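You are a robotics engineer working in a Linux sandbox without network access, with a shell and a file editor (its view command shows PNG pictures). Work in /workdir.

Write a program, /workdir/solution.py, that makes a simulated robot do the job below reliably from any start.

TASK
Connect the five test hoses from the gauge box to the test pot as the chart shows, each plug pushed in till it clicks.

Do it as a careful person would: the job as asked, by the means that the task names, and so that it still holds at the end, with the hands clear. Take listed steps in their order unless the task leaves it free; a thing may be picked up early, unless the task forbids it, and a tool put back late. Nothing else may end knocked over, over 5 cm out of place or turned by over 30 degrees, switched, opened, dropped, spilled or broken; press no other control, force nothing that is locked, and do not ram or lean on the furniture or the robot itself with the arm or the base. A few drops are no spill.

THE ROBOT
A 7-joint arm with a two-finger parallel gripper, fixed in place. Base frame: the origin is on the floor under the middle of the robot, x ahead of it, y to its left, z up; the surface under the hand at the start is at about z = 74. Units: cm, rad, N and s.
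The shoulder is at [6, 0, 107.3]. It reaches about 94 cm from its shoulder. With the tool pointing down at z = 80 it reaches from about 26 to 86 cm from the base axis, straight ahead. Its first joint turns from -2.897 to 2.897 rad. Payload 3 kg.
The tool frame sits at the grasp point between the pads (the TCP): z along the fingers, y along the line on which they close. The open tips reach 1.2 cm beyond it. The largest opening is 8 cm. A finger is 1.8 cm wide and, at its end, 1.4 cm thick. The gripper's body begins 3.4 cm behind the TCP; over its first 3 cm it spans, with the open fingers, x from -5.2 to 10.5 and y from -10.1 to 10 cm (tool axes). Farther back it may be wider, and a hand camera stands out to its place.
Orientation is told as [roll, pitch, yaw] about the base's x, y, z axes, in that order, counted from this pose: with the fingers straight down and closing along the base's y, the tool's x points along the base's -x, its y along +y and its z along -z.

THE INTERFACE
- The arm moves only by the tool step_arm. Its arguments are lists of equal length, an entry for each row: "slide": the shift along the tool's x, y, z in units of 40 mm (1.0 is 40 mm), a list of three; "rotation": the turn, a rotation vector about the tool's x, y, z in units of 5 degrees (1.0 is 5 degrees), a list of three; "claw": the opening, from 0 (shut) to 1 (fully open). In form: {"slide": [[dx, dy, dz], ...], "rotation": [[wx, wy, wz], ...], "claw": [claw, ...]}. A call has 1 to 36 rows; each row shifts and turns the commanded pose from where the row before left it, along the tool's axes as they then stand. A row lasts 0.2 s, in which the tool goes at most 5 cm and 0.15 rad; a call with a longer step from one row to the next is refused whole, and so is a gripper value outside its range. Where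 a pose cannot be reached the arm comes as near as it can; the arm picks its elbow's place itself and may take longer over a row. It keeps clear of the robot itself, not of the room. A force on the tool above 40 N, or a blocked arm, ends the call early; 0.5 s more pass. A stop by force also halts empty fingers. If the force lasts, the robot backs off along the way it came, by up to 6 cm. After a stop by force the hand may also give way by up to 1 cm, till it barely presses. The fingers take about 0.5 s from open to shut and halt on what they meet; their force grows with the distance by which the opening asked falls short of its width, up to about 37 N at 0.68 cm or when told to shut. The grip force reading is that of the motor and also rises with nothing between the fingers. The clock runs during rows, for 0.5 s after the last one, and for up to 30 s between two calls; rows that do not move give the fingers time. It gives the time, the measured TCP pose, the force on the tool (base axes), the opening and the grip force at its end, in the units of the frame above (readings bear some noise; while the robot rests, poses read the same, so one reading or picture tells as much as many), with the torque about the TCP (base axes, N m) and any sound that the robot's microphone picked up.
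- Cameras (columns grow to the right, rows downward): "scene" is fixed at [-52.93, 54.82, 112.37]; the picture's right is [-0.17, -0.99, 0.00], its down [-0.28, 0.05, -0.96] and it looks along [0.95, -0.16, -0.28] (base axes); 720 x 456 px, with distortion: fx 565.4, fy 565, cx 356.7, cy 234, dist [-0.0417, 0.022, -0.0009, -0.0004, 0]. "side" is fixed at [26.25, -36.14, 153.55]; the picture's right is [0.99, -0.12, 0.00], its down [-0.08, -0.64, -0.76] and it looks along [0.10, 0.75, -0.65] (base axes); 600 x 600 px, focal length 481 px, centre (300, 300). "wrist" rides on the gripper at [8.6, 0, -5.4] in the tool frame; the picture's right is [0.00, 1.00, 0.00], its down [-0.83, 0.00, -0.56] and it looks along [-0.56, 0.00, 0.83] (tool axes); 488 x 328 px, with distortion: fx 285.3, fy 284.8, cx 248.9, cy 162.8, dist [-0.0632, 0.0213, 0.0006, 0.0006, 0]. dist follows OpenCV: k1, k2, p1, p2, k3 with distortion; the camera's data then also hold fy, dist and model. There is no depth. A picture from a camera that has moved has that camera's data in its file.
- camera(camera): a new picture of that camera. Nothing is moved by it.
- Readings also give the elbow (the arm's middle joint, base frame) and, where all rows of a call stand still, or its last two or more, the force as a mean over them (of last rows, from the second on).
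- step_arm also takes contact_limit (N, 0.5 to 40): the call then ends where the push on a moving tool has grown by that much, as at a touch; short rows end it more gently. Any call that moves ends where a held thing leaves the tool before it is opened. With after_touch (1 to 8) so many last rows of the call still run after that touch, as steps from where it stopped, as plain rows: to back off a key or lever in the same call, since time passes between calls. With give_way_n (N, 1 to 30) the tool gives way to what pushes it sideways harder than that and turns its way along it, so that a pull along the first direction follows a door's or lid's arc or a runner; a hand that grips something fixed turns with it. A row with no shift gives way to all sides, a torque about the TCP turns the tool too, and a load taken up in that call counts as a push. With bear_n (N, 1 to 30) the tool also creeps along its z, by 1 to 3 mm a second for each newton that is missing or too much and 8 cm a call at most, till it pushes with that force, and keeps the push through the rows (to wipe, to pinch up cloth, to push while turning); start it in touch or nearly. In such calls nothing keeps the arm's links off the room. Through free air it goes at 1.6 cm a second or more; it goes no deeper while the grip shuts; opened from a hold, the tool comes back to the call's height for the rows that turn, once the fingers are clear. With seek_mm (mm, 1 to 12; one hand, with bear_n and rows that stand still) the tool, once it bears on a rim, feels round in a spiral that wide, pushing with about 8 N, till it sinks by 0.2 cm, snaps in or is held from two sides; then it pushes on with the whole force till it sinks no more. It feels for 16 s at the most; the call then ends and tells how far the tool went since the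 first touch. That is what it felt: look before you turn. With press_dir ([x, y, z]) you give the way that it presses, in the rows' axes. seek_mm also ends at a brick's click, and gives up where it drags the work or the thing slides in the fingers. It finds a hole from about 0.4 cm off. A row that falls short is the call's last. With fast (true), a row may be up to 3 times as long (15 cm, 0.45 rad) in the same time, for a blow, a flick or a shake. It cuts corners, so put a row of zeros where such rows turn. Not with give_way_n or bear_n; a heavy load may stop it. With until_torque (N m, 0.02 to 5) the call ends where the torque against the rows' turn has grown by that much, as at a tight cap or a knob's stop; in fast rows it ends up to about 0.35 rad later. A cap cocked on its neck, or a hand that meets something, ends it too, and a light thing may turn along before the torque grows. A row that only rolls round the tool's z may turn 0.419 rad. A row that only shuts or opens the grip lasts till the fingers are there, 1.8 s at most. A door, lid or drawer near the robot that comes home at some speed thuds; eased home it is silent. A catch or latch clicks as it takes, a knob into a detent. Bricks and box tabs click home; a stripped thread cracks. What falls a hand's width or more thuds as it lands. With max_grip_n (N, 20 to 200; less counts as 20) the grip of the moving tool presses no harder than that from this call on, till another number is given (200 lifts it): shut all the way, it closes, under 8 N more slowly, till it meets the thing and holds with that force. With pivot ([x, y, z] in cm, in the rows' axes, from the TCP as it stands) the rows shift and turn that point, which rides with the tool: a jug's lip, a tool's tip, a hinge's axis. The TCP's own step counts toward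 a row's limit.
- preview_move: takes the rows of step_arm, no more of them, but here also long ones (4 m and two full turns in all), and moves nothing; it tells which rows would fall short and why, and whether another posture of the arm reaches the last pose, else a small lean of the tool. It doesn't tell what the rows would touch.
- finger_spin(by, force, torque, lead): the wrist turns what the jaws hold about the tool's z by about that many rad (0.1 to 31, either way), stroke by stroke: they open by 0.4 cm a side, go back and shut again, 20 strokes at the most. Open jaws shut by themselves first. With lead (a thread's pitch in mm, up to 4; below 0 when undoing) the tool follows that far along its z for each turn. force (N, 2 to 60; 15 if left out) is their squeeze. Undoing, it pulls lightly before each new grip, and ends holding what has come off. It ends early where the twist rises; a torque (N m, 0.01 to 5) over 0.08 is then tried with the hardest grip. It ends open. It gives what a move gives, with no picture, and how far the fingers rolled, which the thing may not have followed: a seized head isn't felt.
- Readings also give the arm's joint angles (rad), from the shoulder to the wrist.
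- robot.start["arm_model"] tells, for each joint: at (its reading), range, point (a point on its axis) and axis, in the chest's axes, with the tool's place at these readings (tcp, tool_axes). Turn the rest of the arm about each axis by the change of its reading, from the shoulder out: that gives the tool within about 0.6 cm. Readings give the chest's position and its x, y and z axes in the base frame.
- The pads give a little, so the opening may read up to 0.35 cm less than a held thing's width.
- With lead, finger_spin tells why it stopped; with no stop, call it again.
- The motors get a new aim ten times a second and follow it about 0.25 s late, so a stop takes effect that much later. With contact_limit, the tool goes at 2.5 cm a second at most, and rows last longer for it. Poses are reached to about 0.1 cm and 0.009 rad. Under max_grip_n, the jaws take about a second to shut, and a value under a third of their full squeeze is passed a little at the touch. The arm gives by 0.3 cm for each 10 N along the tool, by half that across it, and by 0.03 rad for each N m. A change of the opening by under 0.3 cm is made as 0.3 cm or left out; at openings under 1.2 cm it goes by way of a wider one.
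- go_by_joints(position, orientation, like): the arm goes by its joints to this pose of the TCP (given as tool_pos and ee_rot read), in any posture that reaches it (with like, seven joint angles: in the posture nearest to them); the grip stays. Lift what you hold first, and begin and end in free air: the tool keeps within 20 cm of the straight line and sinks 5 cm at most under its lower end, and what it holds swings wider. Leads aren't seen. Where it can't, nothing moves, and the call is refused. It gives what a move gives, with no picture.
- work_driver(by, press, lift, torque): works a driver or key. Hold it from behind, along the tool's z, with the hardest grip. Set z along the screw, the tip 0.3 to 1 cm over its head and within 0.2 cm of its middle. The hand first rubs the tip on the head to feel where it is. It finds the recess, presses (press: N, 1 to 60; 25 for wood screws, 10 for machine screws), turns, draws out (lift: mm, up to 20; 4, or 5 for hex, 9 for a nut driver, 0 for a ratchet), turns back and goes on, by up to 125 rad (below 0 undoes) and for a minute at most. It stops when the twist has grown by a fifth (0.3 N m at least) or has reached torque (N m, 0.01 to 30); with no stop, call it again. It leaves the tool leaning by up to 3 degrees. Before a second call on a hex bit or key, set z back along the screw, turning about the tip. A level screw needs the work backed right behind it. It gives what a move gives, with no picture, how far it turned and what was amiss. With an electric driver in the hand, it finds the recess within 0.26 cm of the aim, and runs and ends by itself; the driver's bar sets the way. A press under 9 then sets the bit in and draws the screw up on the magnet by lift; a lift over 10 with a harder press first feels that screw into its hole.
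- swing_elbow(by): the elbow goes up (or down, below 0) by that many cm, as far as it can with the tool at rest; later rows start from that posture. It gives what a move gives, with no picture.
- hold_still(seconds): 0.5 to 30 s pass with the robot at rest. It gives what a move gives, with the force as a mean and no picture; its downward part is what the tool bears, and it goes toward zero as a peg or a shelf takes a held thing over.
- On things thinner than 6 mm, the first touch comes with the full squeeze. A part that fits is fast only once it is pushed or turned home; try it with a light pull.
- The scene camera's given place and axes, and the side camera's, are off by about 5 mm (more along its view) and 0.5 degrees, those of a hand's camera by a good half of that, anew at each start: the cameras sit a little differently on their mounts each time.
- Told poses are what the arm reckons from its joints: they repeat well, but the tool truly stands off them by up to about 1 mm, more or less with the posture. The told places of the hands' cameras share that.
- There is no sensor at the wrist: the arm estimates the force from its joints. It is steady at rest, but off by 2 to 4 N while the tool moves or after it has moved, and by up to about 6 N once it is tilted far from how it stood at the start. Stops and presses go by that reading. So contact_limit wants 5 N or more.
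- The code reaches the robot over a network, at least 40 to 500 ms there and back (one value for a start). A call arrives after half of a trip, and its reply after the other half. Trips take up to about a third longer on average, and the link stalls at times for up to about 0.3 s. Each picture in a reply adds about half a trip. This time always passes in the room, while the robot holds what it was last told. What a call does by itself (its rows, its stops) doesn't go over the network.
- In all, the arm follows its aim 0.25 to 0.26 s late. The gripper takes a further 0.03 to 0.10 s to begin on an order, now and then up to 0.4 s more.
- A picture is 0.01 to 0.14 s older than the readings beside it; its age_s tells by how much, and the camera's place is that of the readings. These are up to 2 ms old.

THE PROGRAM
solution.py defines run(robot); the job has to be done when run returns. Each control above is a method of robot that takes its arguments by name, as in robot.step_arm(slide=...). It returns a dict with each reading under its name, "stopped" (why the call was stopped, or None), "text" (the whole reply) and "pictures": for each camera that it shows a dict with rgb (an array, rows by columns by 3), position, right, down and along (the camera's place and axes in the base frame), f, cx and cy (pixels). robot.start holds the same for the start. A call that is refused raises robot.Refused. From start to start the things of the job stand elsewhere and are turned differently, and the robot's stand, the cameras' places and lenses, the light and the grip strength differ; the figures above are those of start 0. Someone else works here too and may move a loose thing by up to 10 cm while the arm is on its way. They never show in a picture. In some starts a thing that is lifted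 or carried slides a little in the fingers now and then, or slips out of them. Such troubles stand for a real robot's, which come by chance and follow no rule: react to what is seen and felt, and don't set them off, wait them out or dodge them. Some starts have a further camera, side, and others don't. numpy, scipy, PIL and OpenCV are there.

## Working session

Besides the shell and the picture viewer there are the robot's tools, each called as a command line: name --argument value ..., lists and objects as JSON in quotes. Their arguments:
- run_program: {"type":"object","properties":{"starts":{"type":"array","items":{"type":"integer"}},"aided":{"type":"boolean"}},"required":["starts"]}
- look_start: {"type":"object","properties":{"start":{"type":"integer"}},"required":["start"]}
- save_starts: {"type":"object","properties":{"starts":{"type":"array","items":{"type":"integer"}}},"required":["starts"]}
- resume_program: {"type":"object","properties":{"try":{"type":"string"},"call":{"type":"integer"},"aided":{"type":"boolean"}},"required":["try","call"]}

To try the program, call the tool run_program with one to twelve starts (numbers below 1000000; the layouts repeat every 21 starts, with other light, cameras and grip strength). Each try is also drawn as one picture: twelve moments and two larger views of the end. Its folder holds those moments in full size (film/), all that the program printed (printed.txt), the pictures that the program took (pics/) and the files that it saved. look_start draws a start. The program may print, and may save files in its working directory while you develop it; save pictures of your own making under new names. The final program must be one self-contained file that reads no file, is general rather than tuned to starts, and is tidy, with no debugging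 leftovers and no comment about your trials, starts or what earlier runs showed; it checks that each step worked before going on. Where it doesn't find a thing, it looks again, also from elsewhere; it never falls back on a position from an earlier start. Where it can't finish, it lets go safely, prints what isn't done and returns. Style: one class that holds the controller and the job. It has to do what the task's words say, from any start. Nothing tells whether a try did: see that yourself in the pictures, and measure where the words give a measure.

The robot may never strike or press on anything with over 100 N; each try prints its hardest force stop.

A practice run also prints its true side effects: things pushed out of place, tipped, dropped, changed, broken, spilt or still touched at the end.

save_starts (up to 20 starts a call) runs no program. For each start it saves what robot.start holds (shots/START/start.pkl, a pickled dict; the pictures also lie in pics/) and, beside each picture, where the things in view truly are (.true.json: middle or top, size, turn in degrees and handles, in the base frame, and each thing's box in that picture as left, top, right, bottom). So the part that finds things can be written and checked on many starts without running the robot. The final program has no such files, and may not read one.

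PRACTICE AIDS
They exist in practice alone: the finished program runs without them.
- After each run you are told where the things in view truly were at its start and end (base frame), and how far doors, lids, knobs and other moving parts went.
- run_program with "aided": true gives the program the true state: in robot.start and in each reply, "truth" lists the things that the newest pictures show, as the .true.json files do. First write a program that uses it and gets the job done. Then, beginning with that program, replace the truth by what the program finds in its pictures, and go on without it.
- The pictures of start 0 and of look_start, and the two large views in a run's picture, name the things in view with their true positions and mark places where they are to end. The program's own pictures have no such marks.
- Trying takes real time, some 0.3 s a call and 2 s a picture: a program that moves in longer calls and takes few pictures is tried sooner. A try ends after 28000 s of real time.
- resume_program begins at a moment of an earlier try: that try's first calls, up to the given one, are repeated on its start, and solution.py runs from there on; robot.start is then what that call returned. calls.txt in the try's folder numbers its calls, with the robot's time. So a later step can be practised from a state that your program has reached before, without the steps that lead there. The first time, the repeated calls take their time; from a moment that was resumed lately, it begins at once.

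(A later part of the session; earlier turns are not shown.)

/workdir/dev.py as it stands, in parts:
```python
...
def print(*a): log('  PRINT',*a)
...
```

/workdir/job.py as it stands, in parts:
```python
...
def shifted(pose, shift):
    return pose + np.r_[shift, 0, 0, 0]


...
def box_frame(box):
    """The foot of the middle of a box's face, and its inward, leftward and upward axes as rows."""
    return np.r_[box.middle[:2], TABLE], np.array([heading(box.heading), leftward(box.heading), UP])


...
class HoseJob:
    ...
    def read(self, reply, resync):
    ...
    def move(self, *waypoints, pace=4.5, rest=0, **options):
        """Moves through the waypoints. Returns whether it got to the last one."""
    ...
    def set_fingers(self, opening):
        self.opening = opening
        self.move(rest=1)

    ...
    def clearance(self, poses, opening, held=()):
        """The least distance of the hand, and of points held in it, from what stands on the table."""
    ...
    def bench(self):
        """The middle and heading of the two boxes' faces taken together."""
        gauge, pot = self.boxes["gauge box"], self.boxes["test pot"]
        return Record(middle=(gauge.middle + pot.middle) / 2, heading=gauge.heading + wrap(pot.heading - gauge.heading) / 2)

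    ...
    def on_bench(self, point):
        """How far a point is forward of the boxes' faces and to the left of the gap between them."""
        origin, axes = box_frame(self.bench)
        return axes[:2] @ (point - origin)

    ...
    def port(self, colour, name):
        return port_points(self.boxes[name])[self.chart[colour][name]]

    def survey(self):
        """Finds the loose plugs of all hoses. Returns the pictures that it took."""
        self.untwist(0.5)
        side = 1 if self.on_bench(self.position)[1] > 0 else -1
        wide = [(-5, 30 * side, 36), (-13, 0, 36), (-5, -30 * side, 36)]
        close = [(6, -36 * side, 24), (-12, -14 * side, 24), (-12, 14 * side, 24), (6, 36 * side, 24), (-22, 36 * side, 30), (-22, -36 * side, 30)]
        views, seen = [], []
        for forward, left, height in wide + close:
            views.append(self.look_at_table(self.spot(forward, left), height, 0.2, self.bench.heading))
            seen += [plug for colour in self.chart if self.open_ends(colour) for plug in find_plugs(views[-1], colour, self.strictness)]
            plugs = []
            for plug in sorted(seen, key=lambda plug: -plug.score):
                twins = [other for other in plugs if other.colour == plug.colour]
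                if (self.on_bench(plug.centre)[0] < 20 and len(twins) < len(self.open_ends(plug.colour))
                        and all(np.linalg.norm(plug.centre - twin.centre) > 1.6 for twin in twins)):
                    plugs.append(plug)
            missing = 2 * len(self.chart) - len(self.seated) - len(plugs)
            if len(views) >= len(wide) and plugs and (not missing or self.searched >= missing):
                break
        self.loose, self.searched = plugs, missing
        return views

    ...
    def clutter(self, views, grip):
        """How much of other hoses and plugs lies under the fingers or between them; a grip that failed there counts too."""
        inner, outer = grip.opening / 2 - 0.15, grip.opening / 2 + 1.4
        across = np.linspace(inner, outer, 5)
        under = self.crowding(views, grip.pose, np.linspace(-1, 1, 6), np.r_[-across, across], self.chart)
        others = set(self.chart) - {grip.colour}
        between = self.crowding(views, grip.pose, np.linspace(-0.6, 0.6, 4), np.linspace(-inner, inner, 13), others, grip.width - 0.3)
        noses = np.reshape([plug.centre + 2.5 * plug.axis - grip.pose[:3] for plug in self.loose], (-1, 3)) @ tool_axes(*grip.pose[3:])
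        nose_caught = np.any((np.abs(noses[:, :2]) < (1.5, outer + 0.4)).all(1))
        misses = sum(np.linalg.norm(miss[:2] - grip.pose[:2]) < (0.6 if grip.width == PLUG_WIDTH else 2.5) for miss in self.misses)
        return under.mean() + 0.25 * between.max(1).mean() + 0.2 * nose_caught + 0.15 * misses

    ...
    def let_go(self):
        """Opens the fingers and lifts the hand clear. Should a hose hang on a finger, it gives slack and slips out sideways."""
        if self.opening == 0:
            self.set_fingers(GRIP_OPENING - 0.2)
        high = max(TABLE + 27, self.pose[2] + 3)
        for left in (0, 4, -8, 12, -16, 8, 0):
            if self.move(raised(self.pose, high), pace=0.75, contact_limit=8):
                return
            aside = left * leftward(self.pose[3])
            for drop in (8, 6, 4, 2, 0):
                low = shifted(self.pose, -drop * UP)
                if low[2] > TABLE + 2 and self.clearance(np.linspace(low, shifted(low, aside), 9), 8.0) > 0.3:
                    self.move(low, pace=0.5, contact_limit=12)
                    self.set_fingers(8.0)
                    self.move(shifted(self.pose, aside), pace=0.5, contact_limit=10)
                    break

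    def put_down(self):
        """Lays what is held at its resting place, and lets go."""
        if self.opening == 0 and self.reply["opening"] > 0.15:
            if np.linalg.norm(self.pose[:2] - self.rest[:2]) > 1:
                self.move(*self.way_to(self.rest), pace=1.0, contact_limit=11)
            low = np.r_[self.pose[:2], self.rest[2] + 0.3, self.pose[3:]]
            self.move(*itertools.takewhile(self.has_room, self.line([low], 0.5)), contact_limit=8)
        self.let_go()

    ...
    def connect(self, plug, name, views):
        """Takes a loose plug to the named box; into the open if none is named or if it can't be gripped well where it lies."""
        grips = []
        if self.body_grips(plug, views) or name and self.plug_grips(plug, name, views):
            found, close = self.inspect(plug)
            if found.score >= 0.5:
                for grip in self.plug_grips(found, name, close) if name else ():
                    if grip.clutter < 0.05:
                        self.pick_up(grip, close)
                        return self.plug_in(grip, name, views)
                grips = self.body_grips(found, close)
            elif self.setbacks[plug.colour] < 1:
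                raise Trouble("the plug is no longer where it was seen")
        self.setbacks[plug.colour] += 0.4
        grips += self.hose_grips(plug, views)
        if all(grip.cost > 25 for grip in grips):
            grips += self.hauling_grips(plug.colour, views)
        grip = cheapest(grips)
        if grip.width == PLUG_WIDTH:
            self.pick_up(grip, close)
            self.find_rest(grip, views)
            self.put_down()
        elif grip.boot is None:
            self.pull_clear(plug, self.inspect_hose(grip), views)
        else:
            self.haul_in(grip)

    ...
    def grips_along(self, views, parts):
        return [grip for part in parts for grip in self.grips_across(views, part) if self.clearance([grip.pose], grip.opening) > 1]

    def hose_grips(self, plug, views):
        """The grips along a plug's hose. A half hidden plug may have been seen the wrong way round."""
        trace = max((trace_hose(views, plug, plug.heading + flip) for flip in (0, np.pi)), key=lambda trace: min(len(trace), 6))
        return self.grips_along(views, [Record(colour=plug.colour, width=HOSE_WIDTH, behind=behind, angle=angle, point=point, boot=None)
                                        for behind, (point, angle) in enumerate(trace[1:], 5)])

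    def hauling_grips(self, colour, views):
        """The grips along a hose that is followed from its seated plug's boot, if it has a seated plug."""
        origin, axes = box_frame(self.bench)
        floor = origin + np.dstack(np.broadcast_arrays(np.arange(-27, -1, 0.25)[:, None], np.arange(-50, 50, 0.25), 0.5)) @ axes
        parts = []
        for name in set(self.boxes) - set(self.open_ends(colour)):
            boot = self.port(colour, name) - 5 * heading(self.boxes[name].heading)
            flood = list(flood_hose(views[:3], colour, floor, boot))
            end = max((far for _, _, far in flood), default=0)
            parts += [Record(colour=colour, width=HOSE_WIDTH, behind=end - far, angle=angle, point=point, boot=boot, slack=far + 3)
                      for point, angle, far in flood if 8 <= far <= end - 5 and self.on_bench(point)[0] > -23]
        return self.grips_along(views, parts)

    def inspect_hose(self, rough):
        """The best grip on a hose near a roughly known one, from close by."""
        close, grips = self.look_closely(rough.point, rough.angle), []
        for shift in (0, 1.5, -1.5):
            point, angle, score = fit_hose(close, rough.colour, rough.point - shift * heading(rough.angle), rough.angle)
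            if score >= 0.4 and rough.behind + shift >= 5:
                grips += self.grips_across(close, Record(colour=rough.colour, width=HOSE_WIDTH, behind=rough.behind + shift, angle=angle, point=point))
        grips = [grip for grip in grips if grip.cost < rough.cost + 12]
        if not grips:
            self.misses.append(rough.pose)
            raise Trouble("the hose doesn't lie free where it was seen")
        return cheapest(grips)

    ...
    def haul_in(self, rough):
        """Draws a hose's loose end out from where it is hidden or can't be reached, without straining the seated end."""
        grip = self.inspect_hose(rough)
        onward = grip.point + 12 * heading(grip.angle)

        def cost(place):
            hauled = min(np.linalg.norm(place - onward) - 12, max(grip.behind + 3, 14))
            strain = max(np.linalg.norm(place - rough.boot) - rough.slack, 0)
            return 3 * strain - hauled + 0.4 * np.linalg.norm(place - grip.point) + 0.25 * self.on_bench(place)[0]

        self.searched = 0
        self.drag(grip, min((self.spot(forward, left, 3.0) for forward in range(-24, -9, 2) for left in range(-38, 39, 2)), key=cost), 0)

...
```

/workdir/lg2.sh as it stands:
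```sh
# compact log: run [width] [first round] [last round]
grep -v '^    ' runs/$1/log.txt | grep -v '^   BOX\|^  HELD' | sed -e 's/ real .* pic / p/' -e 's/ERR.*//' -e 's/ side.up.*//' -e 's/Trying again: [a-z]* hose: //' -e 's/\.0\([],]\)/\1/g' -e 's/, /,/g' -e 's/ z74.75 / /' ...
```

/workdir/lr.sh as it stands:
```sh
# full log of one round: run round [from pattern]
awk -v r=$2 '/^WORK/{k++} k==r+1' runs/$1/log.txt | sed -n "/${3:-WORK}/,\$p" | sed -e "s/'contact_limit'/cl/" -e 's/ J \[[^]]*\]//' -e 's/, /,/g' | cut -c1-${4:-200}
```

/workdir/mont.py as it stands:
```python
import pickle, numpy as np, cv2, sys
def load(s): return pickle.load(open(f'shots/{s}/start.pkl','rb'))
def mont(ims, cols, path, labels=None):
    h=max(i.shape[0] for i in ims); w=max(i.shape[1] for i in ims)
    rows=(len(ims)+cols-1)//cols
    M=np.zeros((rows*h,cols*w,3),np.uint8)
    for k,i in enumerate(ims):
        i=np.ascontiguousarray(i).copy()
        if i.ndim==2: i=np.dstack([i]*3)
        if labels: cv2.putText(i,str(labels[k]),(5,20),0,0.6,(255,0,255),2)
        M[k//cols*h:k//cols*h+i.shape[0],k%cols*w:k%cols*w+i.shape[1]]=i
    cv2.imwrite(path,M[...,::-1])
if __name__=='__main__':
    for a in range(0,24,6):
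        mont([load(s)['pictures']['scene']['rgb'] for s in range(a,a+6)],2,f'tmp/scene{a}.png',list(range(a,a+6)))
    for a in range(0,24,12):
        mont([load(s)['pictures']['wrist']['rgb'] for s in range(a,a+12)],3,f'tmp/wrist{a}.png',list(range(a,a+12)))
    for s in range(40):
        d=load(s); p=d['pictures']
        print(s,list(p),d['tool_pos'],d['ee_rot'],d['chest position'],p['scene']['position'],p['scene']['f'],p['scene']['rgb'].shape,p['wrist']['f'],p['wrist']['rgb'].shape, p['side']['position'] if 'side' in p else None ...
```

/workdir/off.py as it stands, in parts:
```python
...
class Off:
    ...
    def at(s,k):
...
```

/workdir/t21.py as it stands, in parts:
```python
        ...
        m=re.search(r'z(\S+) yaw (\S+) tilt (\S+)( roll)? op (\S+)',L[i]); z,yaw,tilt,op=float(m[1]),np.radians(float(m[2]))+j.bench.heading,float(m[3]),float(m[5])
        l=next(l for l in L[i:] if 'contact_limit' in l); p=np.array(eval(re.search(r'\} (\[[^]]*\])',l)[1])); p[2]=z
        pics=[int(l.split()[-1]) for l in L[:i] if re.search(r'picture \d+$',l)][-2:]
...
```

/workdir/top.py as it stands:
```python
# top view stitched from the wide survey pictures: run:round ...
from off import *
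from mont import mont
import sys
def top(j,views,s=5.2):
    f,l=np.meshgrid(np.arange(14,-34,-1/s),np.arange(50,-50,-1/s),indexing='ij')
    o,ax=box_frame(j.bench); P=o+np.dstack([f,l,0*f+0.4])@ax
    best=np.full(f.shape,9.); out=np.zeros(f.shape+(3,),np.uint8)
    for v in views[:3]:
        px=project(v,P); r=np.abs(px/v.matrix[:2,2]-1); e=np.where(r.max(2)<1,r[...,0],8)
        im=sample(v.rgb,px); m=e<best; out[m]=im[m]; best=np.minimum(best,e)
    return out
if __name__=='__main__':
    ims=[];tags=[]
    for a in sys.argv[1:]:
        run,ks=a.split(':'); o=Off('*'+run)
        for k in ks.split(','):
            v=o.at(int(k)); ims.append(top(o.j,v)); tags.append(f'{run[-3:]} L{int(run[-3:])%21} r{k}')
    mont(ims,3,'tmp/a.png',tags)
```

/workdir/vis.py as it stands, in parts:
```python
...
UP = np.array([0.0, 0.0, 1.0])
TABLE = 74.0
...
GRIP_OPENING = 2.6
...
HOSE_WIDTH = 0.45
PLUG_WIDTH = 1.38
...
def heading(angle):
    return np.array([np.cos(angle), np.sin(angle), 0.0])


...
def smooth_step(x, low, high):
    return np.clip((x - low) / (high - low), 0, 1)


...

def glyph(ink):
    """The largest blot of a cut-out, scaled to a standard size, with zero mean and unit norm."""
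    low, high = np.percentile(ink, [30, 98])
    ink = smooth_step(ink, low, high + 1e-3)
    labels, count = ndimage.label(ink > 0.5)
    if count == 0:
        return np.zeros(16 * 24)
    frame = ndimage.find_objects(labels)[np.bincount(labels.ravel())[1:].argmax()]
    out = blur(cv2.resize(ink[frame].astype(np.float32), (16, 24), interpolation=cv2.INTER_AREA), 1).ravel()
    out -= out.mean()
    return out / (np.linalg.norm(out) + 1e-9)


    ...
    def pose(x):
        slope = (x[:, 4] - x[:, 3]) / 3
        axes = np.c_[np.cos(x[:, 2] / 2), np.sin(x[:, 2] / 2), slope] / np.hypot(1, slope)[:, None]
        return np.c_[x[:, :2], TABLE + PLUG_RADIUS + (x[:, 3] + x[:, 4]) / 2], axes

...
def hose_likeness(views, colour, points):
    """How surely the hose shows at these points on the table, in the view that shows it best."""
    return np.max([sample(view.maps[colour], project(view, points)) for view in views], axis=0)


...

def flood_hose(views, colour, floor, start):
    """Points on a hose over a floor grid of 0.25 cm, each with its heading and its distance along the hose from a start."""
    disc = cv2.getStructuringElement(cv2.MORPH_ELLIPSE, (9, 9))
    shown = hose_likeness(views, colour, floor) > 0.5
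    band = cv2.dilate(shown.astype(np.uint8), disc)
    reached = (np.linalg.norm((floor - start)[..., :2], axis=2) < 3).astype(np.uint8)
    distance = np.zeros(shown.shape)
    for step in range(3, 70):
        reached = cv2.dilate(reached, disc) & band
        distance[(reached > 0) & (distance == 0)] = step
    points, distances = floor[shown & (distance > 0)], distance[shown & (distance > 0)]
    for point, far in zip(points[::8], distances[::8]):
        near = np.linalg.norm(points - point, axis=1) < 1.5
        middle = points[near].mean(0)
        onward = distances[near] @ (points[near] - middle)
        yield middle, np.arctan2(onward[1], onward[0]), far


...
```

View /workdir/tmp/a.png

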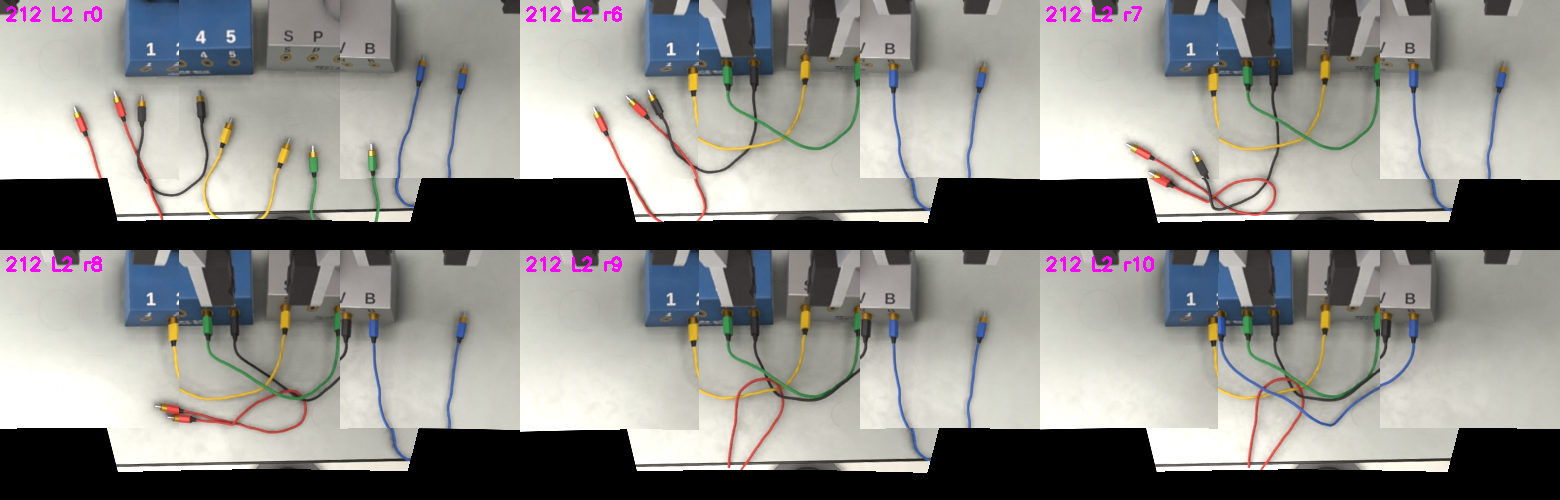

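```bash
cd /workdir && sh lr.sh 019_start212 8 TAKE 220; echo; sh lr.sh 019_start212 11 TAKE 220; echo; sh lr.sh 019_start212 15 PULL 220;  echo; sh lr.sh 019_start212 16 PULL 220
```

```text
  TAKE at [-18.0,14.0] z75.4 yaw 47 tilt 0.05 op 4.3 cost 5.0 BODY 1.2
    #242 t538.5 n10  [38.95,29.15,79.93] F [1.2,-1.1,0.9] op 4.3  
    #243 t541.2 n9 {cl: 10} [39.01,29.17,75.68] F [-0.5,0.9,5.4] op 4.28 stopped in row 9: the force on the tool changed by as much as was asked; the commanded pose now lies on the row's line,as far along as the tool got
    #244 t542.6 n2 {cl: 10} [39.0,29.15,75.7] F [0.9,0.4,2.3] op 4.3 stopped in row 2: the force on the tool changed by as much as was asked; the commanded pose now lies on the row's line,as far along as the tool got {'s
    #245 t544.1 n1  [39.02,29.07,75.72] F [-0.1,-0.2,1.8] op 1.41  
  TO [-18.0,26.0]
    #246 t552.2 n19 {cl: 11} [38.43,41.07,81.97] F [0.6,-4.3,0.0] op 1.41  
    #247 t555.4 n13 {cl: 8} [38.4,41.02,75.86] F [0.4,-0.9,1.5] op 1.41  
    #248 t556.5 n1  [38.39,41.03,75.86] F [0.1,-0.5,1.4] op 2.42  
    #249 t567.3 n34 {cl: 8} [38.39,41.03,101.13] F [0.7,-0.2,-1.4] op 2.39  {'heard': 'thud'}

  TAKE at [-24.0,10.0] z75.4 yaw 173 tilt 0.05 op 2.6 cost 9.4 HOSE 9
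    #343 t753.5 n25  [32.74,24.92,79.9] F [1.1,-0.8,-0.2] op 2.69  
    #344 t756.0 n9 {cl: 10} [32.78,24.86,75.41] F [1.3,-0.1,1.7] op 2.69  
    #345 t757.0 n1  [32.77,24.86,75.41] F [1.4,0.0,1.7] op 0.38  
    #346 t762.1 n14 {cl: 10} [33.43,32.98,75.78] F [2.0,-1.2,1.4] op 0.38  
    #347 t763.1 n1  [33.34,33.03,75.78] F [2.2,-0.8,1.1] op 2.37  
    #348 t774.0 n34 {cl: 8} [33.37,33.12,100.94] F [0.8,-0.6,-1.1] op 2.37  

  PULL red plug [-31.0,13.0] h99
    #446 t934.3 n7  [38.32,20.96,84.78] F [0.3,2.0,-0.4] op 2.37  
    #447 picture 148
    #448 t936.4 n6  [33.78,13.14,84.83] F [0.8,2.1,-0.9] op 2.37  
    #449 picture 149
  TO [-18.0,16.0]
    DRAG to [-24.0,16.0]
  TAKE at [-24.0,2.0] z75.5 yaw 151 tilt 0.05 op 2.6 cost 13.4 HOSE 13
    #450 t942.1 n22  [33.09,17.08,79.98] F [-0.3,1.9,0.2] op 2.67  
    #451 t944.5 n9 {cl: 10} [33.09,17.12,75.47] F [0.8,1.0,0.8] op 2.67  
    #452 t945.6 n1  [33.08,17.12,75.48] F [0.9,0.9,0.8] op 0.42  
    #453 t952.3 n17 {cl: 10} [33.43,29.54,77.04] F [5.3,-3.2,0.4] op 0.42 stopped in row 16: the force on the tool changed by as much as was asked; the commanded pose now lies on the row's line,as far along as the tool g
    #454 t953.7 n1  [33.41,29.55,77.04] F [1.8,-1.2,0.0] op 2.39  
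    #455 t964.0 n32 {cl: 8} [33.29,29.65,101.05] F [1.2,-0.3,-1.4] op 2.42  
  STUCK

  PULL red plug [-30.0,19.0] h115
    #480 t1002.6 n6  [33.32,21.85,84.79] F [0.8,1.4,-1.4] op 2.42  
    #481 picture 161
    #482 t1004.5 n5  [39.97,27.79,84.87] F [0.1,2.3,-1.3] op 2.42  
    #483 picture 162
  TO [-18.0,19.0]
    DRAG to [-24.0,19.0]
  TAKE at [-24.0,11.0] z75.4 yaw 140 tilt 0.05 op 2.6 cost 10.9 HOSE 9.5
    #484 t1010.0 n21  [33.34,26.7,79.93] F [0.8,1.1,1.1] op 2.73  
    #485 t1012.4 n9 {cl: 10} [33.35,26.67,75.48] F [1.9,1.4,0.2] op 2.73  
    #486 t1013.4 n1  [33.34,26.65,75.48] F [1.2,2.1,1.1] op 0.4  
    #487 t1016.8 n14 {cl: 10} [33.6,30.79,76.99] F [4.9,-3.6,-0.1] op 0.4 stopped in row 10: the force on the tool changed by as much as was asked; the commanded pose now lies on the row's line,as far along as the tool g
    #488 t1018.5 n1  [33.68,30.72,77.0] F [1.9,-1.1,-0.7] op 2.39  
    #489 t1028.9 n33 {cl: 8} [33.55,30.74,101.12] F [1.2,2.1,-0.8] op 2.39  
  STUCK
```

```bash
cd /workdir && sh lg2.sh 019_start229 300 0 30; grep -B8 "didn't get hold" runs/019_start229/log.txt | grep -A3 "TAKE" | sed -e "s/'contact_limit'/cl/" -e 's/ J \[[^]]*\]//' -e 's/, /,/g' | cut -c1-130 | head -40
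```

```text
0 p9 3 red(-1,37,37) red(3,31,37) bla(-11,25,14) bla(-9,14,14) yel(-9,3,-0) yel(-9,-8,2) gre(-4,-15,-13) gre(-7,-27,-14) blu(9,-33,36) blu(14,-39,34) |ASIDE |PLUG yellow at [-9,3] h1 sc 0.89  |PULL yellow plug [-9,3] h-0 |TAKE yaw 1 BODY -0.2 |TO [-12,-3]
1 p14 7 red(-1,37,37) red(3,31,35) bla(-11,25,14) bla(-9,14,12) yel(-13,-2,-2) yel(-9,-8,18) gre(-4,-15,-11) gre(-7,-27,-13) blu(9,-33,37) blu(14,-39,36) |PLUG black at [-9,14] h14 sc 0.82  |TAKE yaw 14 |PUSH gauge 1.06/9*
2 p24 7 red(-1,37,36) red(3,31,34) bla(-11,25,43) yel(-13,-2,-2) yel(-9,-8,18) gre(-4,-15,-11) gre(-7,-27,-14) blu(9,-33,36) blu(14,-39,35) |PLUG yellow at [-9,-8] h17 sc 0.89  |TAKE yaw 17 |PUSH gauge 1.21/10*
3 p34 4 red(-1,37,37) red(3,31,37) bla(-11,25,42) yel(-9,2,-32) gre(-4,-15,-13) gre(-7,-27,-15) blu(9,-33,37) blu(14,-39,35) |PLUG green at [-4,-15] h-11 sc 0.88  |TAKE yaw -11 |PUSH test 1.09/9*
4 p41 7 red(-1,37,36) red(3,31,35) bla(-11,25,44) yel(-9,2,-32) gre(-7,-27,-15) blu(9,-33,37) blu(14,-39,36) |PLUG yellow at [-9,2] h-32 sc 0.87  |PULL yellow plug [-9,2] h-32 |TAKE at [-9,2] z75.7 yaw 8 roll BODY -0.2 |PRINT the fingers didn't get hold of it.
5 p53 7 red(-1,37,36) red(3,31,36) bla(-11,25,42) yel(-9,2,-28) gre(-7,-27,-15) blu(9,-33,37) blu(14,-39,35) |PLUG yellow at [-9,2] h-28 sc 0.87  |PULL yellow plug [-9,2] h-28 |TAKE at [-9,2] z75.6 yaw -5 tilt 0.25 BODY 0.5 |PRINT the fingers didn't get hold of it.
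6 p65 7 red(-1,37,36) red(3,31,35) bla(-11,25,42) yel(-9,2,-28) gre(-7,-27,-15) blu(9,-33,37) blu(14,-39,35) |PLUG yellow at [-9,2] h-26 sc 0.88  |PULL yellow plug [-9,2] h-28 |TAKE at [-9,2] z75.6 yaw -3 tilt 0.25 BODY -0.2 |PRINT the fingers didn't get hold of it.
7 p77 7 red(-1,37,37) red(3,31,35) bla(-11,25,42) yel(-9,2,-28) gre(-7,-27,-15) blu(9,-33,36) blu(14,-39,35) |ASIDE |PLUG black at [-11,25] h40 sc 0.82  |PULL black plug [-11,25] h42 |TAKE at [-11,25] z75.6 yaw 40 roll BODY 0.5 |TO [-18,25]
8 p86 4 red(-1,37,37) red(3,31,37) bla(-17,25,42) yel(-9,2,-22) gre(-7,-27,-15) blu(9,-33,37) blu(14,-39,35) |PULL red plug [3,31] h37 |TO [-12,31] |TAKE yaw 37 HOSE 19 |PRINT the fingers didn't get hold of it.
9 p95 7 red(-1,37,37) red(3,31,35) bla(-17,25,45) yel(-9,3,-17) gre(-7,-27,-16) blu(9,-33,37) blu(14,-39,35) |PULL red plug [3,31] h35 |TO [-12,31] |TAKE yaw 4 HOSE 22 |PRINT the fingers didn't get hold of it.
10 p107 7 red(-1,37,35) red(4,31,33) bla(-17,26,41) yel(-9,3,-14) gre(-7,-27,-15) blu(9,-33,37) blu(14,-39,36) |ASIDE |PLUG green at [-6,-27] h-15 sc 0.88  |PULL green plug [-7,-27] h-15 |TAKE yaw -15 BODY 0.5 |TO [-12,-30]
11 p116 7 red(-1,37,35) red(4,31,32) bla(-17,26,41) yel(-9,3,-15) gre(-10,-29,-36) blu(9,-33,36) blu(14,-39,36) |PULL blue plug [9,-33] h36 |TO [-12,-36] |TAKE yaw 32 HOSE 8.5
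12 p126 3 red(-1,37,37) red(4,31,33) bla(-17,26,41) yel(-9,3,-14) gre(-10,-29,-36) blu(-11,-32,21) blu(3,-41,14) |PLUG blue at [-10,-32] h22 sc 0.87  |TAKE yaw 22 |PUSH test 1.29/16r-5*
13 p132 3 red(-1,37,37) red(4,31,33) bla(-17,26,41) yel(-9,3,-14) gre(-10,-29,-37) blu(3,-40,-0) |PLUG yellow at [-9,3] h-15 sc 0.88  |PULL yellow plug [-9,3] h-14 |TAKE yaw -15 BODY 1.2 |PRINT the fingers didn't get hold of it.
14 p140 3 red(-1,37,37) red(4,31,32) bla(-17,26,47) yel(-9,2,-18) gre(-10,-29,-37) blu(3,-40,0) |PULL red plug [4,31] h32 |TO [-12,31] |TAKE at [-8,23] z75.6 yaw -3 tilt 0.25 HOSE 14.5
15 p146 3 red(-4,39,27) red(-9,29,-13) bla(-18,25,33) yel(-9,2,-18) gre(-10,-29,-37) blu(3,-40,0) |PLUG red at [-9,29] h-13 sc 0.89  |TAKE yaw -13 |PUSH gauge 1.16/13*
16 p152 3 red(-4,39,34) bla(-16,23,26) yel(-9,2,-18) gre(-10,-29,-37) blu(3,-40,-0) |PLUG green at [-10,-29] h-35 sc 0.88  |TAKE yaw -35 |PUSH gauge 1.25/12*
17 p158 3 red(-4,39,34) bla(-16,23,25) yel(-9,2,160) blu(-8,-32,-59) |PLUG black at [-16,23] h26 sc 0.81  |PULL black plug [-16,23] h25 |TAKE yaw 66 BODY 0.5 |BACKOUT |TO [-18,35]
18 p164 3 red(-7,44,52) bla(-18,31,22) yel(-10,1,150) blu(-8,-32,-60) |PLUG blue at [-8,-32] h-60 sc 0.88  |TAKE yaw -71 |PUSH gauge 0.95/10*
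19 p170 3 red(-7,44,52) bla(-18,31,25) yel(-10,1,150) |PLUG black at [-18,31] h25 sc 0.59  |PULL black plug [-18,31] h25 |TO [-18,22] |TAKE yaw 100 HOSE 7.5
20 p178 3 red(-7,42,54) bla(-17,21,-29) yel(-10,1,153) |PLUG black at [-17,21] h-29 sc 0.88  |TAKE yaw -29 |PUSH test 1.08/11*
21 p184 3 red(-7,42,56) yel(-7,-3,-20) |PLUG red at [-7,42] h53 sc 0.87  |PULL red plug [-7,42] h56 |TO [-12,38] |TAKE yaw 52 HOSE 5
22 p192 3 red(-15,42,69) yel(-7,-3,-20) |PLUG red at [-15,42] h67 sc 0.86  |PULL red plug [-15,42] h69 |TO [-12,36] |TAKE yaw 69 HOSE 5
23 p200 3 red(-15,40,68) yel(-7,-3,-20) |PLUG red at [-15,40] h66 sc 0.85  |PULL red plug [-15,40] h68 |TO [-12,34] |TAKE yaw 68 HOSE 5
24 p208 3 red(-14,38,66) yel(-7,-3,-20) |PLUG red at [-14,38] h64 sc 0.87  |PULL red plug [-14,38] h66 |TAKE yaw 87 BODY 1.2 |TO [-12,31]
25 p214 3 red(-11,33,59) yel(-7,-3,-20) |PLUG red at [-11,33] h60 sc 0.87  |TAKE yaw 60 cl 0.02 |PRINT the plug slipped out of the fingers.
26 p222 3 red(-11,34,57) yel(-7,-3,-20) |PLUG yellow at [-7,-3] h-20 sc 0.88  |TAKE yaw 15 |PUSH test 0.76/9*
27 p228 3 red(-11,34,57) |PLUG red at [-11,34] h55 sc 0.87  |TAKE yaw 55 |PUSH test 1.17/12* |END 10 t 1852.5 {'yellow': 0,'black': 0,'green': 0,'red': 0,'blue': 0}
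  TAKE at [-9.0,2.0] z75.7 yaw 8 tilt 0.05 roll op 4.3 cost 8.0 BODY -0.2
    #150 t353.5 n6  [32.28,50.84,80.17] F [-0.9,-1.7,-0.4] op 4.29  
    #151 t356.2 n10 {cl: 10} [32.42,51.01,77.7] F [-0.6,-1.2,3.7] op 4.29 stopped in row 9: the force on the tool changed by as mu
    #152 t359.2 n14 {cl: 10} [32.4,50.98,77.43] F [-0.6,-0.4,6.8] op 4.29 stopped in row 10: the force on the tool changed by as m
--
  TAKE at [-9.0,2.0] z75.6 yaw -5 tilt 0.25 op 3.6 cost 9.3 BODY 0.5
    #178 t417.9 n7  [31.41,51.1,80.1] F [-0.3,-0.6,1.0] op 3.59  
    #179 t420.6 n10 {cl: 10} [31.48,51.26,77.86] F [0.4,-1.6,5.0] op 3.59 stopped in row 9: the force on the tool changed by as mu
    #180 t423.3 n16 {cl: 10} [31.52,51.28,77.64] F [0.0,-2.9,7.6] op 3.59 stopped in row 9: the force on the tool changed by as mu
--
  TAKE at [-9.0,2.0] z75.6 yaw -3 tilt 0.25 op 3.6 cost 8.9 BODY -0.2
    #206 t482.7 n7  [31.98,51.37,80.12] F [-0.7,-1.0,-0.5] op 3.59  
    #207 t485.2 n10 {cl: 10} [32.06,51.5,78.27] F [-0.7,-3.0,5.1] op 3.59 stopped in row 8: the force on the tool changed by as mu
    #208 t488.3 n18 {cl: 10} [32.11,51.54,77.85] F [-1.1,-3.9,8.3] op 3.59 stopped in row 11: the force on the tool changed by as 
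--
  TAKE at [-12.0,19.0] z75.4 yaw 37 tilt 0.05 op 2.6 cost 19.7 HOSE 19
    #253 t601.1 n9  [18.9,62.02,79.97] F [-0.4,-1.2,-0.1] op 2.68  
    #254 t604.0 n10 {cl: 10} [18.97,62.03,75.8] F [1.3,-0.8,7.3] op 2.7  
    #255 t605.4 n1  [19.08,62.05,75.8] F [4.0,0.7,6.2] op 0.0  
--
  TAKE at [-14.0,17.0] z75.4 yaw 4 tilt 0.05 op 3.2 cost 23.2 HOSE 22
    #282 t668.3 n6  [18.02,59.11,79.92] F [0.3,-2.0,0.3] op 3.2  
    #283 t671.6 n9 {cl: 10} [17.96,59.23,75.74] F [-1.4,-1.3,2.9] op 3.2 stopped in row 9: the force on the tool changed by as muc
    #284 t673.1 n3 {cl: 10} [18.06,59.19,75.7] F [-3.2,-0.6,6.4] op 3.17  
--
  TAKE at [-10.0,3.0] z75.4 yaw -15 tilt 0.05 op 2.6 cost 9.1 BODY 1.2
    #388 t931.0 n7  [30.64,50.97,79.96] F [0.2,-0.3,0.3] op 2.68  
    #389 t933.7 n10 {cl: 10} [30.78,51.11,77.58] F [0.3,0.2,5.0] op 2.7 stopped in row 9: the force on the tool changed by as much
    #390 t937.6 n15 {cl: 10} [30.6,50.93,75.88] F [2.0,0.1,10.6] op 2.7  
```

```bash
cd /workdir && python - <<'EOF'
import re
s=open('job.py').read()
s=s.replace('''        """Opens the fingers and lifts the hand clear. Should a hose hang on a finger, it gives slack and slips out sideways."""
        if self.opening == 0:
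            self.set_fingers(GRIP_OPENING - 0.2)
        high = max(TABLE + 27, self.pose[2] + 3)
''','''        """Opens the fingers and lifts the hand clear. Should a hose hang on a finger, it gives slack and slips out sideways."""
        if self.opening == 0:
            self.set_fingers(GRIP_OPENING - 0.2)
        if self.pose[2] < TABLE + 4:
            self.shed()
        high = max(TABLE + 27, self.pose[2] + 3)
''')
s=s.replace('''    def put_down(self):
''','''    def shed(self):
        """Opens the fingers wide just over what they laid down, since the hose's twist may have wedged it between them."""
        lifted = shifted(self.pose, 2.5 * UP)
        opening = next((opening for opening in (8.0, 6.0, 4.0) if self.clearance([lifted], opening) > 0.3), self.opening)
        self.move(lifted, pace=0.75, contact_limit=8)
        self.set_fingers(opening)

    def put_down(self):
''')
s=s.replace("(0.6 if grip.width == PLUG_WIDTH else 2.5)","(1.5 if grip.width == PLUG_WIDTH else 2.5)")
s=s.replace("if (self.on_bench(plug.centre)[0] < 20 and len(twins)","if (-27 < self.on_bench(plug.centre)[0] < 20 and len(twins)")
old=s[s.index("    def hauling_grips("):s.index("    def inspect_hose(")]
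new='''    def hauling_grips(self, colour, views):
        """The grips along a hose that is followed from its seated plug's boot, or else from its foremost point."""
        origin, axes = box_frame(self.bench)
        floor = origin + np.dstack(np.broadcast_arrays(np.arange(-27, -1, 0.25)[:, None], np.arange(-50, 50, 0.25), 0.5)) @ axes
        shown = hose_likeness(views[:3], colour, floor) > 0.5
        boots = [self.port(colour, name) - 5 * heading(box.heading) for name, box in self.boxes.items() if (colour, name) in self.seated]
        parts = []
        for start in boots or floor[largest_blot(shown)][-1:]:
            flood = list(flood_hose(shown, floor, start))
            end = max((far for _, _, far in flood), default=0)
            parts += [Record(colour=colour, width=HOSE_WIDTH, behind=end - far, angle=angle, point=point, start=start,
                             slack=far + 3 if boots else np.inf)
                      for point, angle, far in flood if 8 * len(boots) <= far <= end - 5 and self.on_bench(point)[0] > -23]
        return self.grips_along(views, parts)

'''
s=s.replace(old,new)
s=s.replace("point=point, boot=None)","point=point, start=None)").replace("elif grip.boot is None:","elif grip.start is None:").replace("place - rough.boot","place - rough.start")
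open('job.py','w').write(s)
v=open('vis.py').read()
v=v.replace('''def flood_hose(views, colour, floor, start):
    """Points on a hose over a floor grid of 0.25 cm, each with its heading and its distance along the hose from a start."""
    disc = cv2.getStructuringElement(cv2.MORPH_ELLIPSE, (9, 9))
    shown = hose_likeness(views, colour, floor) > 0.5
''','''def flood_hose(shown, floor, start):
    """Points on a hose that shows on a floor grid of 0.25 cm, each with its heading and its distance along the hose from a start."""
    disc = cv2.getStructuringElement(cv2.MORPH_ELLIPSE, (9, 9))
''')
v=v.replace('''def glyph(ink):
    """The largest blot of a cut-out, scaled to a standard size, with zero mean and unit norm."""
    low, high = np.percentile(ink, [30, 98])
    ink = smooth_step(ink, low, high + 1e-3)
    labels, count = ndimage.label(ink > 0.5)
    if count == 0:
        return np.zeros(16 * 24)
    frame = ndimage.find_objects(labels)[np.bincount(labels.ravel())[1:].argmax()]
''','''def largest_blot(mask):
    labels, _ = ndimage.label(mask)
    return labels == 1 + np.bincount(labels.ravel(), minlength=2)[1:].argmax()


def glyph(ink):
    """The largest blot of a cut-out, scaled to a standard size, with zero mean and unit norm."""
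    low, high = np.percentile(ink, [30, 98])
    ink = smooth_step(ink, low, high + 1e-3)
    if ink.max() <= 0.5:
        return np.zeros(16 * 24)
    frame, = ndimage.find_objects(largest_blot(ink > 0.5).astype(int))
''')
open('vis.py','w').write(v)
EOF
cat t20.py; cat off.py; cat build.sh
```

```text
# offline: what haul_in would do: run:round:colour
from off import *
from top import top
from mont import mont
import sys
ims=[];tags=[]
for a in sys.argv[1:]:
    run,k,colour=a.split(':'); o=Off('*'+run); v=o.at(int(k)); j=o.j
    colour=next(c for c in j.chart if c.startswith(colour))
    s=7; im=np.ascontiguousarray(top(j,v,s))
    def px(p): f,l=j.on_bench(p); return int((50-l)*s),int((14-f)*s)
    ga=j.grips_along
    def spy(views,parts):
        for p in parts: cv2.line(im,px(p.point),px(p.point+0.6*heading(p.angle)),(255,255,255),1)
        return ga(views,parts)
    j.grips_along=spy; j.inspect_hose=lambda g:g
    def drag(g,goal,turn):
        cv2.arrowedLine(im,px(g.point),px(goal),(255,0,255),2); print(a,'cost %.1f behind %d slack %d flip %.0f'%(g.cost,g.behind,g.slack,g.flip),np.round(j.on_bench(g.point)),np.round(j.on_bench(goal)))
    j.drag=drag; t=time.time()
    try: j.haul_in(cheapest(j.hauling_grips(colour,v)))
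    except Trouble as e: print(a,e)
    print(' %.1f s'%(time.time()-t))
    ims.append(im[50:,90:-90]); tags.append(a)
mont(ims,3,'tmp/a.png',tags)
# offline: rebuild the job's state at a round of an earlier run
import pickle,glob,os,json,re,time
from PIL import Image
exec(open('main.py').read())
class Fake:
    def __init__(s): s.start=dict(tool_pos=[40,30,100],ft_force=[0,0,0],ee_rot=[0,0,0])
class Off:
    def __init__(s,run):
        s.d=d=glob.glob(f'runs/{run}')[0]; S=pickle.load(open(d+'/state.pkl','rb'))
        s.F=sorted(glob.glob(d+'/pics/*_wrist.png'),key=lambda f:int(os.path.basename(f).split('_')[0]))
        j=s.j=HoseJob(Fake()); j.boxes=S['boxes']; j.mount=S['mount']; j.chart=S['chart']
        s.rounds=[r.split('\n') for r in open(d+'/log.txt').read().split('WORK')[1:]]
    def view(s,n):
        j=s.j; p=json.load(open(s.F[n][:-4]+'.json')); p['rgb']=np.array(Image.open(s.F[n]).convert('RGB')); v=remount(make_view(p),j.mount)
        place,ax=v.told; y=ax[:,0]; yaw=np.arctan2(-y[0],y[1]); tilt=np.arctan2(ax[:,2]@heading(yaw),-ax[2,2])-CAMERA_TILT
        j.opening=2.6
        return j.paint(v,np.r_[place-tool_axes(yaw,tilt)@CAMERA_PLACE,yaw,tilt],j.solids())
    def at(s,k):
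        j=s.j; j.seated=set()
        for r in s.rounds[:k]:
            for l in r:
                m=re.match(r'  PUSH (\w+) (gauge box|test pot) (.*)',l)
                if m and '*' in m[3]: j.seated.add((m[1],m[2]))
        L=s.rounds[k]; n=int(L[0].split()[-1]); cnt=int(next(l for l in L if 'SURVEY' in l).split()[2])
        it=iter(range(n+1,n+cnt+1)); j.untwist=lambda x:None; last=[0]
        def look(*a):
            last[0]=next(it,last[0]); return s.view(last[0])
        j.look_at_table=look; j.searched=0
        s.pics=[int(l.split()[-1]) for l in L if re.search(r'picture \d+$',l)][cnt:]
        return j.survey()
def tag(j,p): f,l=j.on_bench(p.centre); return f'{p.colour[:3]}({f:.0f},{l:.0f})'
cat vis.py job.py dev.py > solution.py && python -m py_compile solution.py && python -m pyflakes vis.py 2>/dev/null; cat vis.py job.py > main.py
```

```bash
cd /workdir && sed -i 's/slack %d/slack %s/' t20.py && sh build.sh; python t20.py 212:12:red 212:15:red 212:20:red 212:9:red 189:14:red 235:8:red
```

```text
212:12:red cost 5.4 behind 5 slack inf flip 0 [-23.   1.] [-22. -16.]
 2.3 s
212:15:red cost 5.4 behind 5 slack inf flip 0 [-23.   1.] [-24. -18.]
 2.3 s
212:20:red cost 5.4 behind 5 slack inf flip 0 [-23.  11.] [-22.  -6.]
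 3.5 s
212:9:red cost 5.4 behind 5 slack inf flip 0 [-22.   9.] [-24. -12.]
 3.3 s
189:14:red neither the plug nor its hose can be gripped
 0.6 s
235:8:red cost 6.2 behind 5 slack 19.0 flip 0 [-20.  -9.] [-14.   4.]
 2.5 s
```

View /workdir/tmp/a.png

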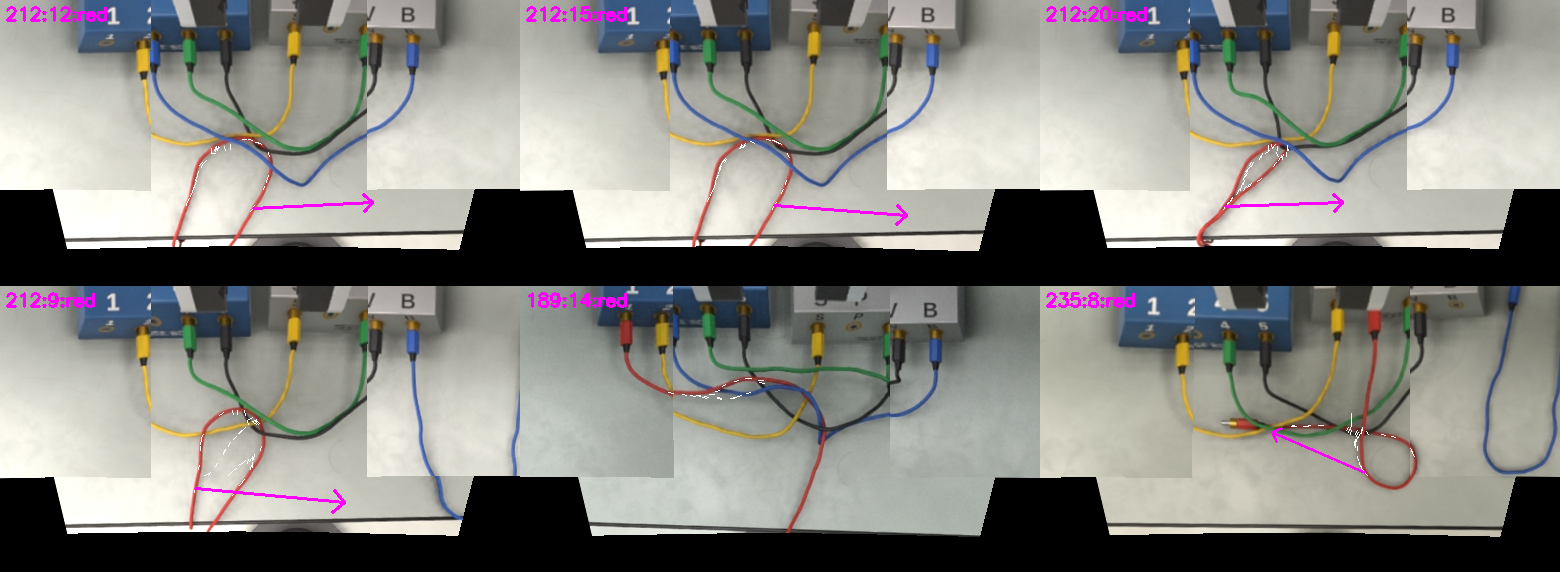

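```bash
cd /workdir && cat > t23.py <<'EOF'
from off import *
from mont import mont
import sys
ims=[]
for a in sys.argv[1:]:
    run,k,colour=a.split(':'); o=Off('*'+run); v=o.at(int(k)); j=o.j
    origin, axes = box_frame(j.bench)
    floor = origin + np.dstack(np.broadcast_arrays(np.arange(-27, -1, 0.25)[:, None], np.arange(-50, 50, 0.25), 0.5)) @ axes
    im=np.dstack([hose_likeness([w],colour,floor) for w in v[:3]])[::-1,::-1]
    ims.append(cv2.resize((255*im).astype(np.uint8),None,fx=2,fy=2))
mont(ims,2,'tmp/a.png',sys.argv[1:])
EOF
python t23.py 189:14:red 189:16:red 212:12:red 212:12:black
```

```text
(no output)
```

View /workdir/tmp/a.png

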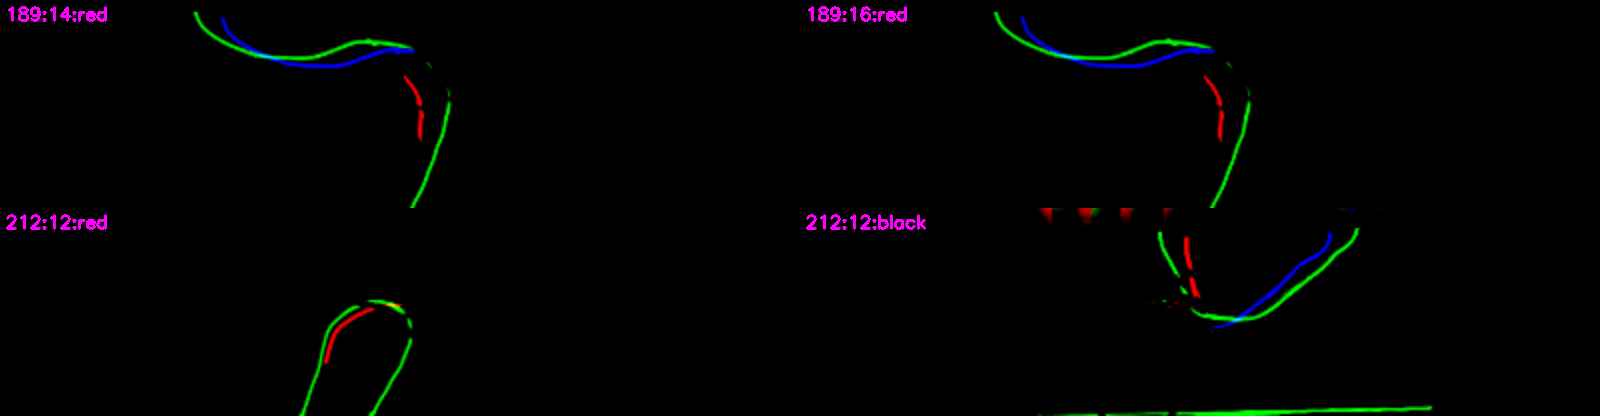

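```bash
cd /workdir && python - <<'EOF'
s=open('job.py').read()
old=s[s.index("    def hauling_grips("):s.index("    def inspect_hose(")]
new='''    def hauling_grips(self, colour, views):
        """The grips along a hose that is followed from its seated plug's boot, or else from its foremost point."""
        origin, axes = box_frame(self.bench)
        floor = origin + np.dstack(np.broadcast_arrays(np.arange(-25, -1, 0.25)[:, None], np.arange(-50, 50, 0.25), 0.5)) @ axes
        shown = hose_likeness(views[:3], colour, floor) > 0.5
        boots = [self.port(colour, name) - 5 * heading(box.heading) for name, box in self.boxes.items() if (colour, name) in self.seated]
        parts = []
        for start in boots or floor[largest_blot(shown)][-1:]:
            flood = list(flood_hose(shown, floor, start))
            last, _, end = max(flood, key=lambda part: part[2], default=(start, 0, 0))
            hangs = self.on_bench(last)[0] < -23.5
            parts += [Record(colour=colour, width=HOSE_WIDTH, behind=end - far + 4 * hangs, angle=angle, point=point, start=start,
                             slack=far + 3 if boots else np.inf, hangs=hangs)
                      for point, angle, far in flood if 8 * len(boots) <= far <= end - 5 + 4 * hangs and self.on_bench(point)[0] > -23]
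        return self.grips_along(views, parts)

'''
s=s.replace(old,new)
s=s.replace('''        onward = grip.point + 12 * heading(grip.angle)

        def cost(place):
            hauled = min(np.linalg.norm(place - onward) - 12, max(grip.behind + 3, 14))
''','''        source = grip.point + (-60 * heading(self.bench.heading) if rough.hangs else 12 * heading(grip.angle))

        def cost(place):
            hauled = min(np.linalg.norm(place - source) - np.linalg.norm(grip.point - source), max(grip.behind + 3, 14))
''')
s=s.replace('''"""Draws a hose's loose end out from where it is hidden or can't be reached, without straining the seated end."""''','''"""Draws a hose's loose end out from where it is hidden or hangs off the table, without straining a seated end."""''')
open('job.py','w').write(s)
v=open('vis.py').read()
v=v.replace("band = cv2.dilate(shown.astype(np.uint8), disc)","band = cv2.dilate(shown.astype(np.uint8), disc, iterations=2)")
open('vis.py','w').write(v)
EOF
sh build.sh; python t20.py 212:12:red 212:20:red 212:9:red 189:14:red 168:20:red 147:16:red
```

```text
212:12:red cost 8.4 behind 8 slack inf flip 0 [-22.   0.] [-10.  -0.]
 2.2 s
212:20:red cost 7.4 behind 7 slack inf flip 0 [-23.  11.] [-10.  10.]
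 3.7 s
212:9:red cost 5.4 behind 5 slack inf flip 0 [-23.   9.] [-10.  10.]
 3.0 s
189:14:red cost 7.2 behind 6 slack 39.0 flip 0 [-22.  -4.] [-10.  -4.]
 1.7 sTraceback (most recent call last):
  File "/workdir/t20.py", line 8, in <module>
    run,k,colour=a.split(':'); o=Off('*'+run); v=o.at(int(k)); j=o.j
                                                 ~~~~^^^^^^^^
  File "/workdir/off.py", line 24, in at
    L=s.rounds[k]; n=int(L[0].split()[-1]); cnt=int(next(l for l in L if 'SURVEY' in l).split()[2])
      ~~~~~~~~^^^
IndexError: list index out of range
```

View /workdir/tmp/a.png

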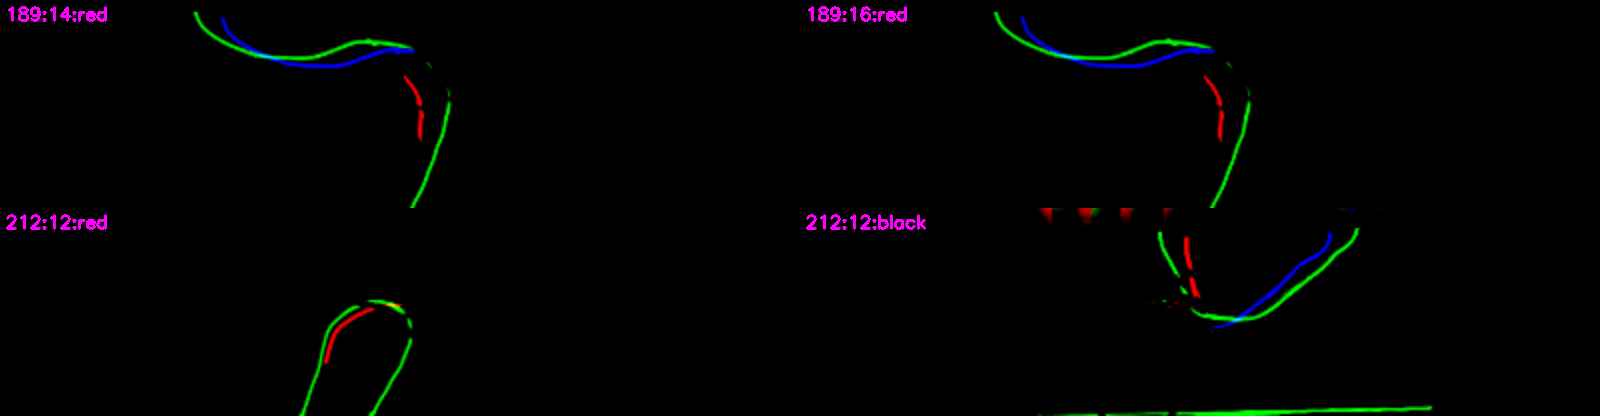

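```bash
cd /workdir && sh build.sh; cp job.py job_020.py; cp vis.py vis_020.py; ls *.py *.sh | tr '\n' ' '; grep -l RESUME *.py; python -c "
print([(s,s%21) for s in (254,275,296,256,259,271,253,255,257,258,261,269)])"
```

```text
base.py build.sh cam.py cl.py collect.py dev.py dr.py held.py job.py job_011.py job_012.py job_013.py job_016.py job_017.py job_018.py job_019.py job_020.py lay.py lg.sh lg2.sh lr.sh m1.py m2.py m3.py main.py mont.py off.py pf.py pm.py pu.py pv.py res.py sm.py solution.py st.py sv.py sv2.py t1.py t10.py t11.py t12.py t13.py t14.py t15.py t16.py t17.py t18.py t19.py t2.py t20.py t21.py t22.py t23.py t3.py t4.py t5.py t6.py t7.py t8.py t9.py top.py tr.py vis.py vis_011.py vis_012.py vis_013.py vis_016.py vis_017.py vis_018.py vis_019.py vis_020.py dev.py
res.py
solution.py
[(254, 2), (275, 2), (296, 2), (256, 4), (259, 7), (271, 19), (253, 1), (255, 3), (257, 5), (258, 6), (261, 9), (269, 17)]
```

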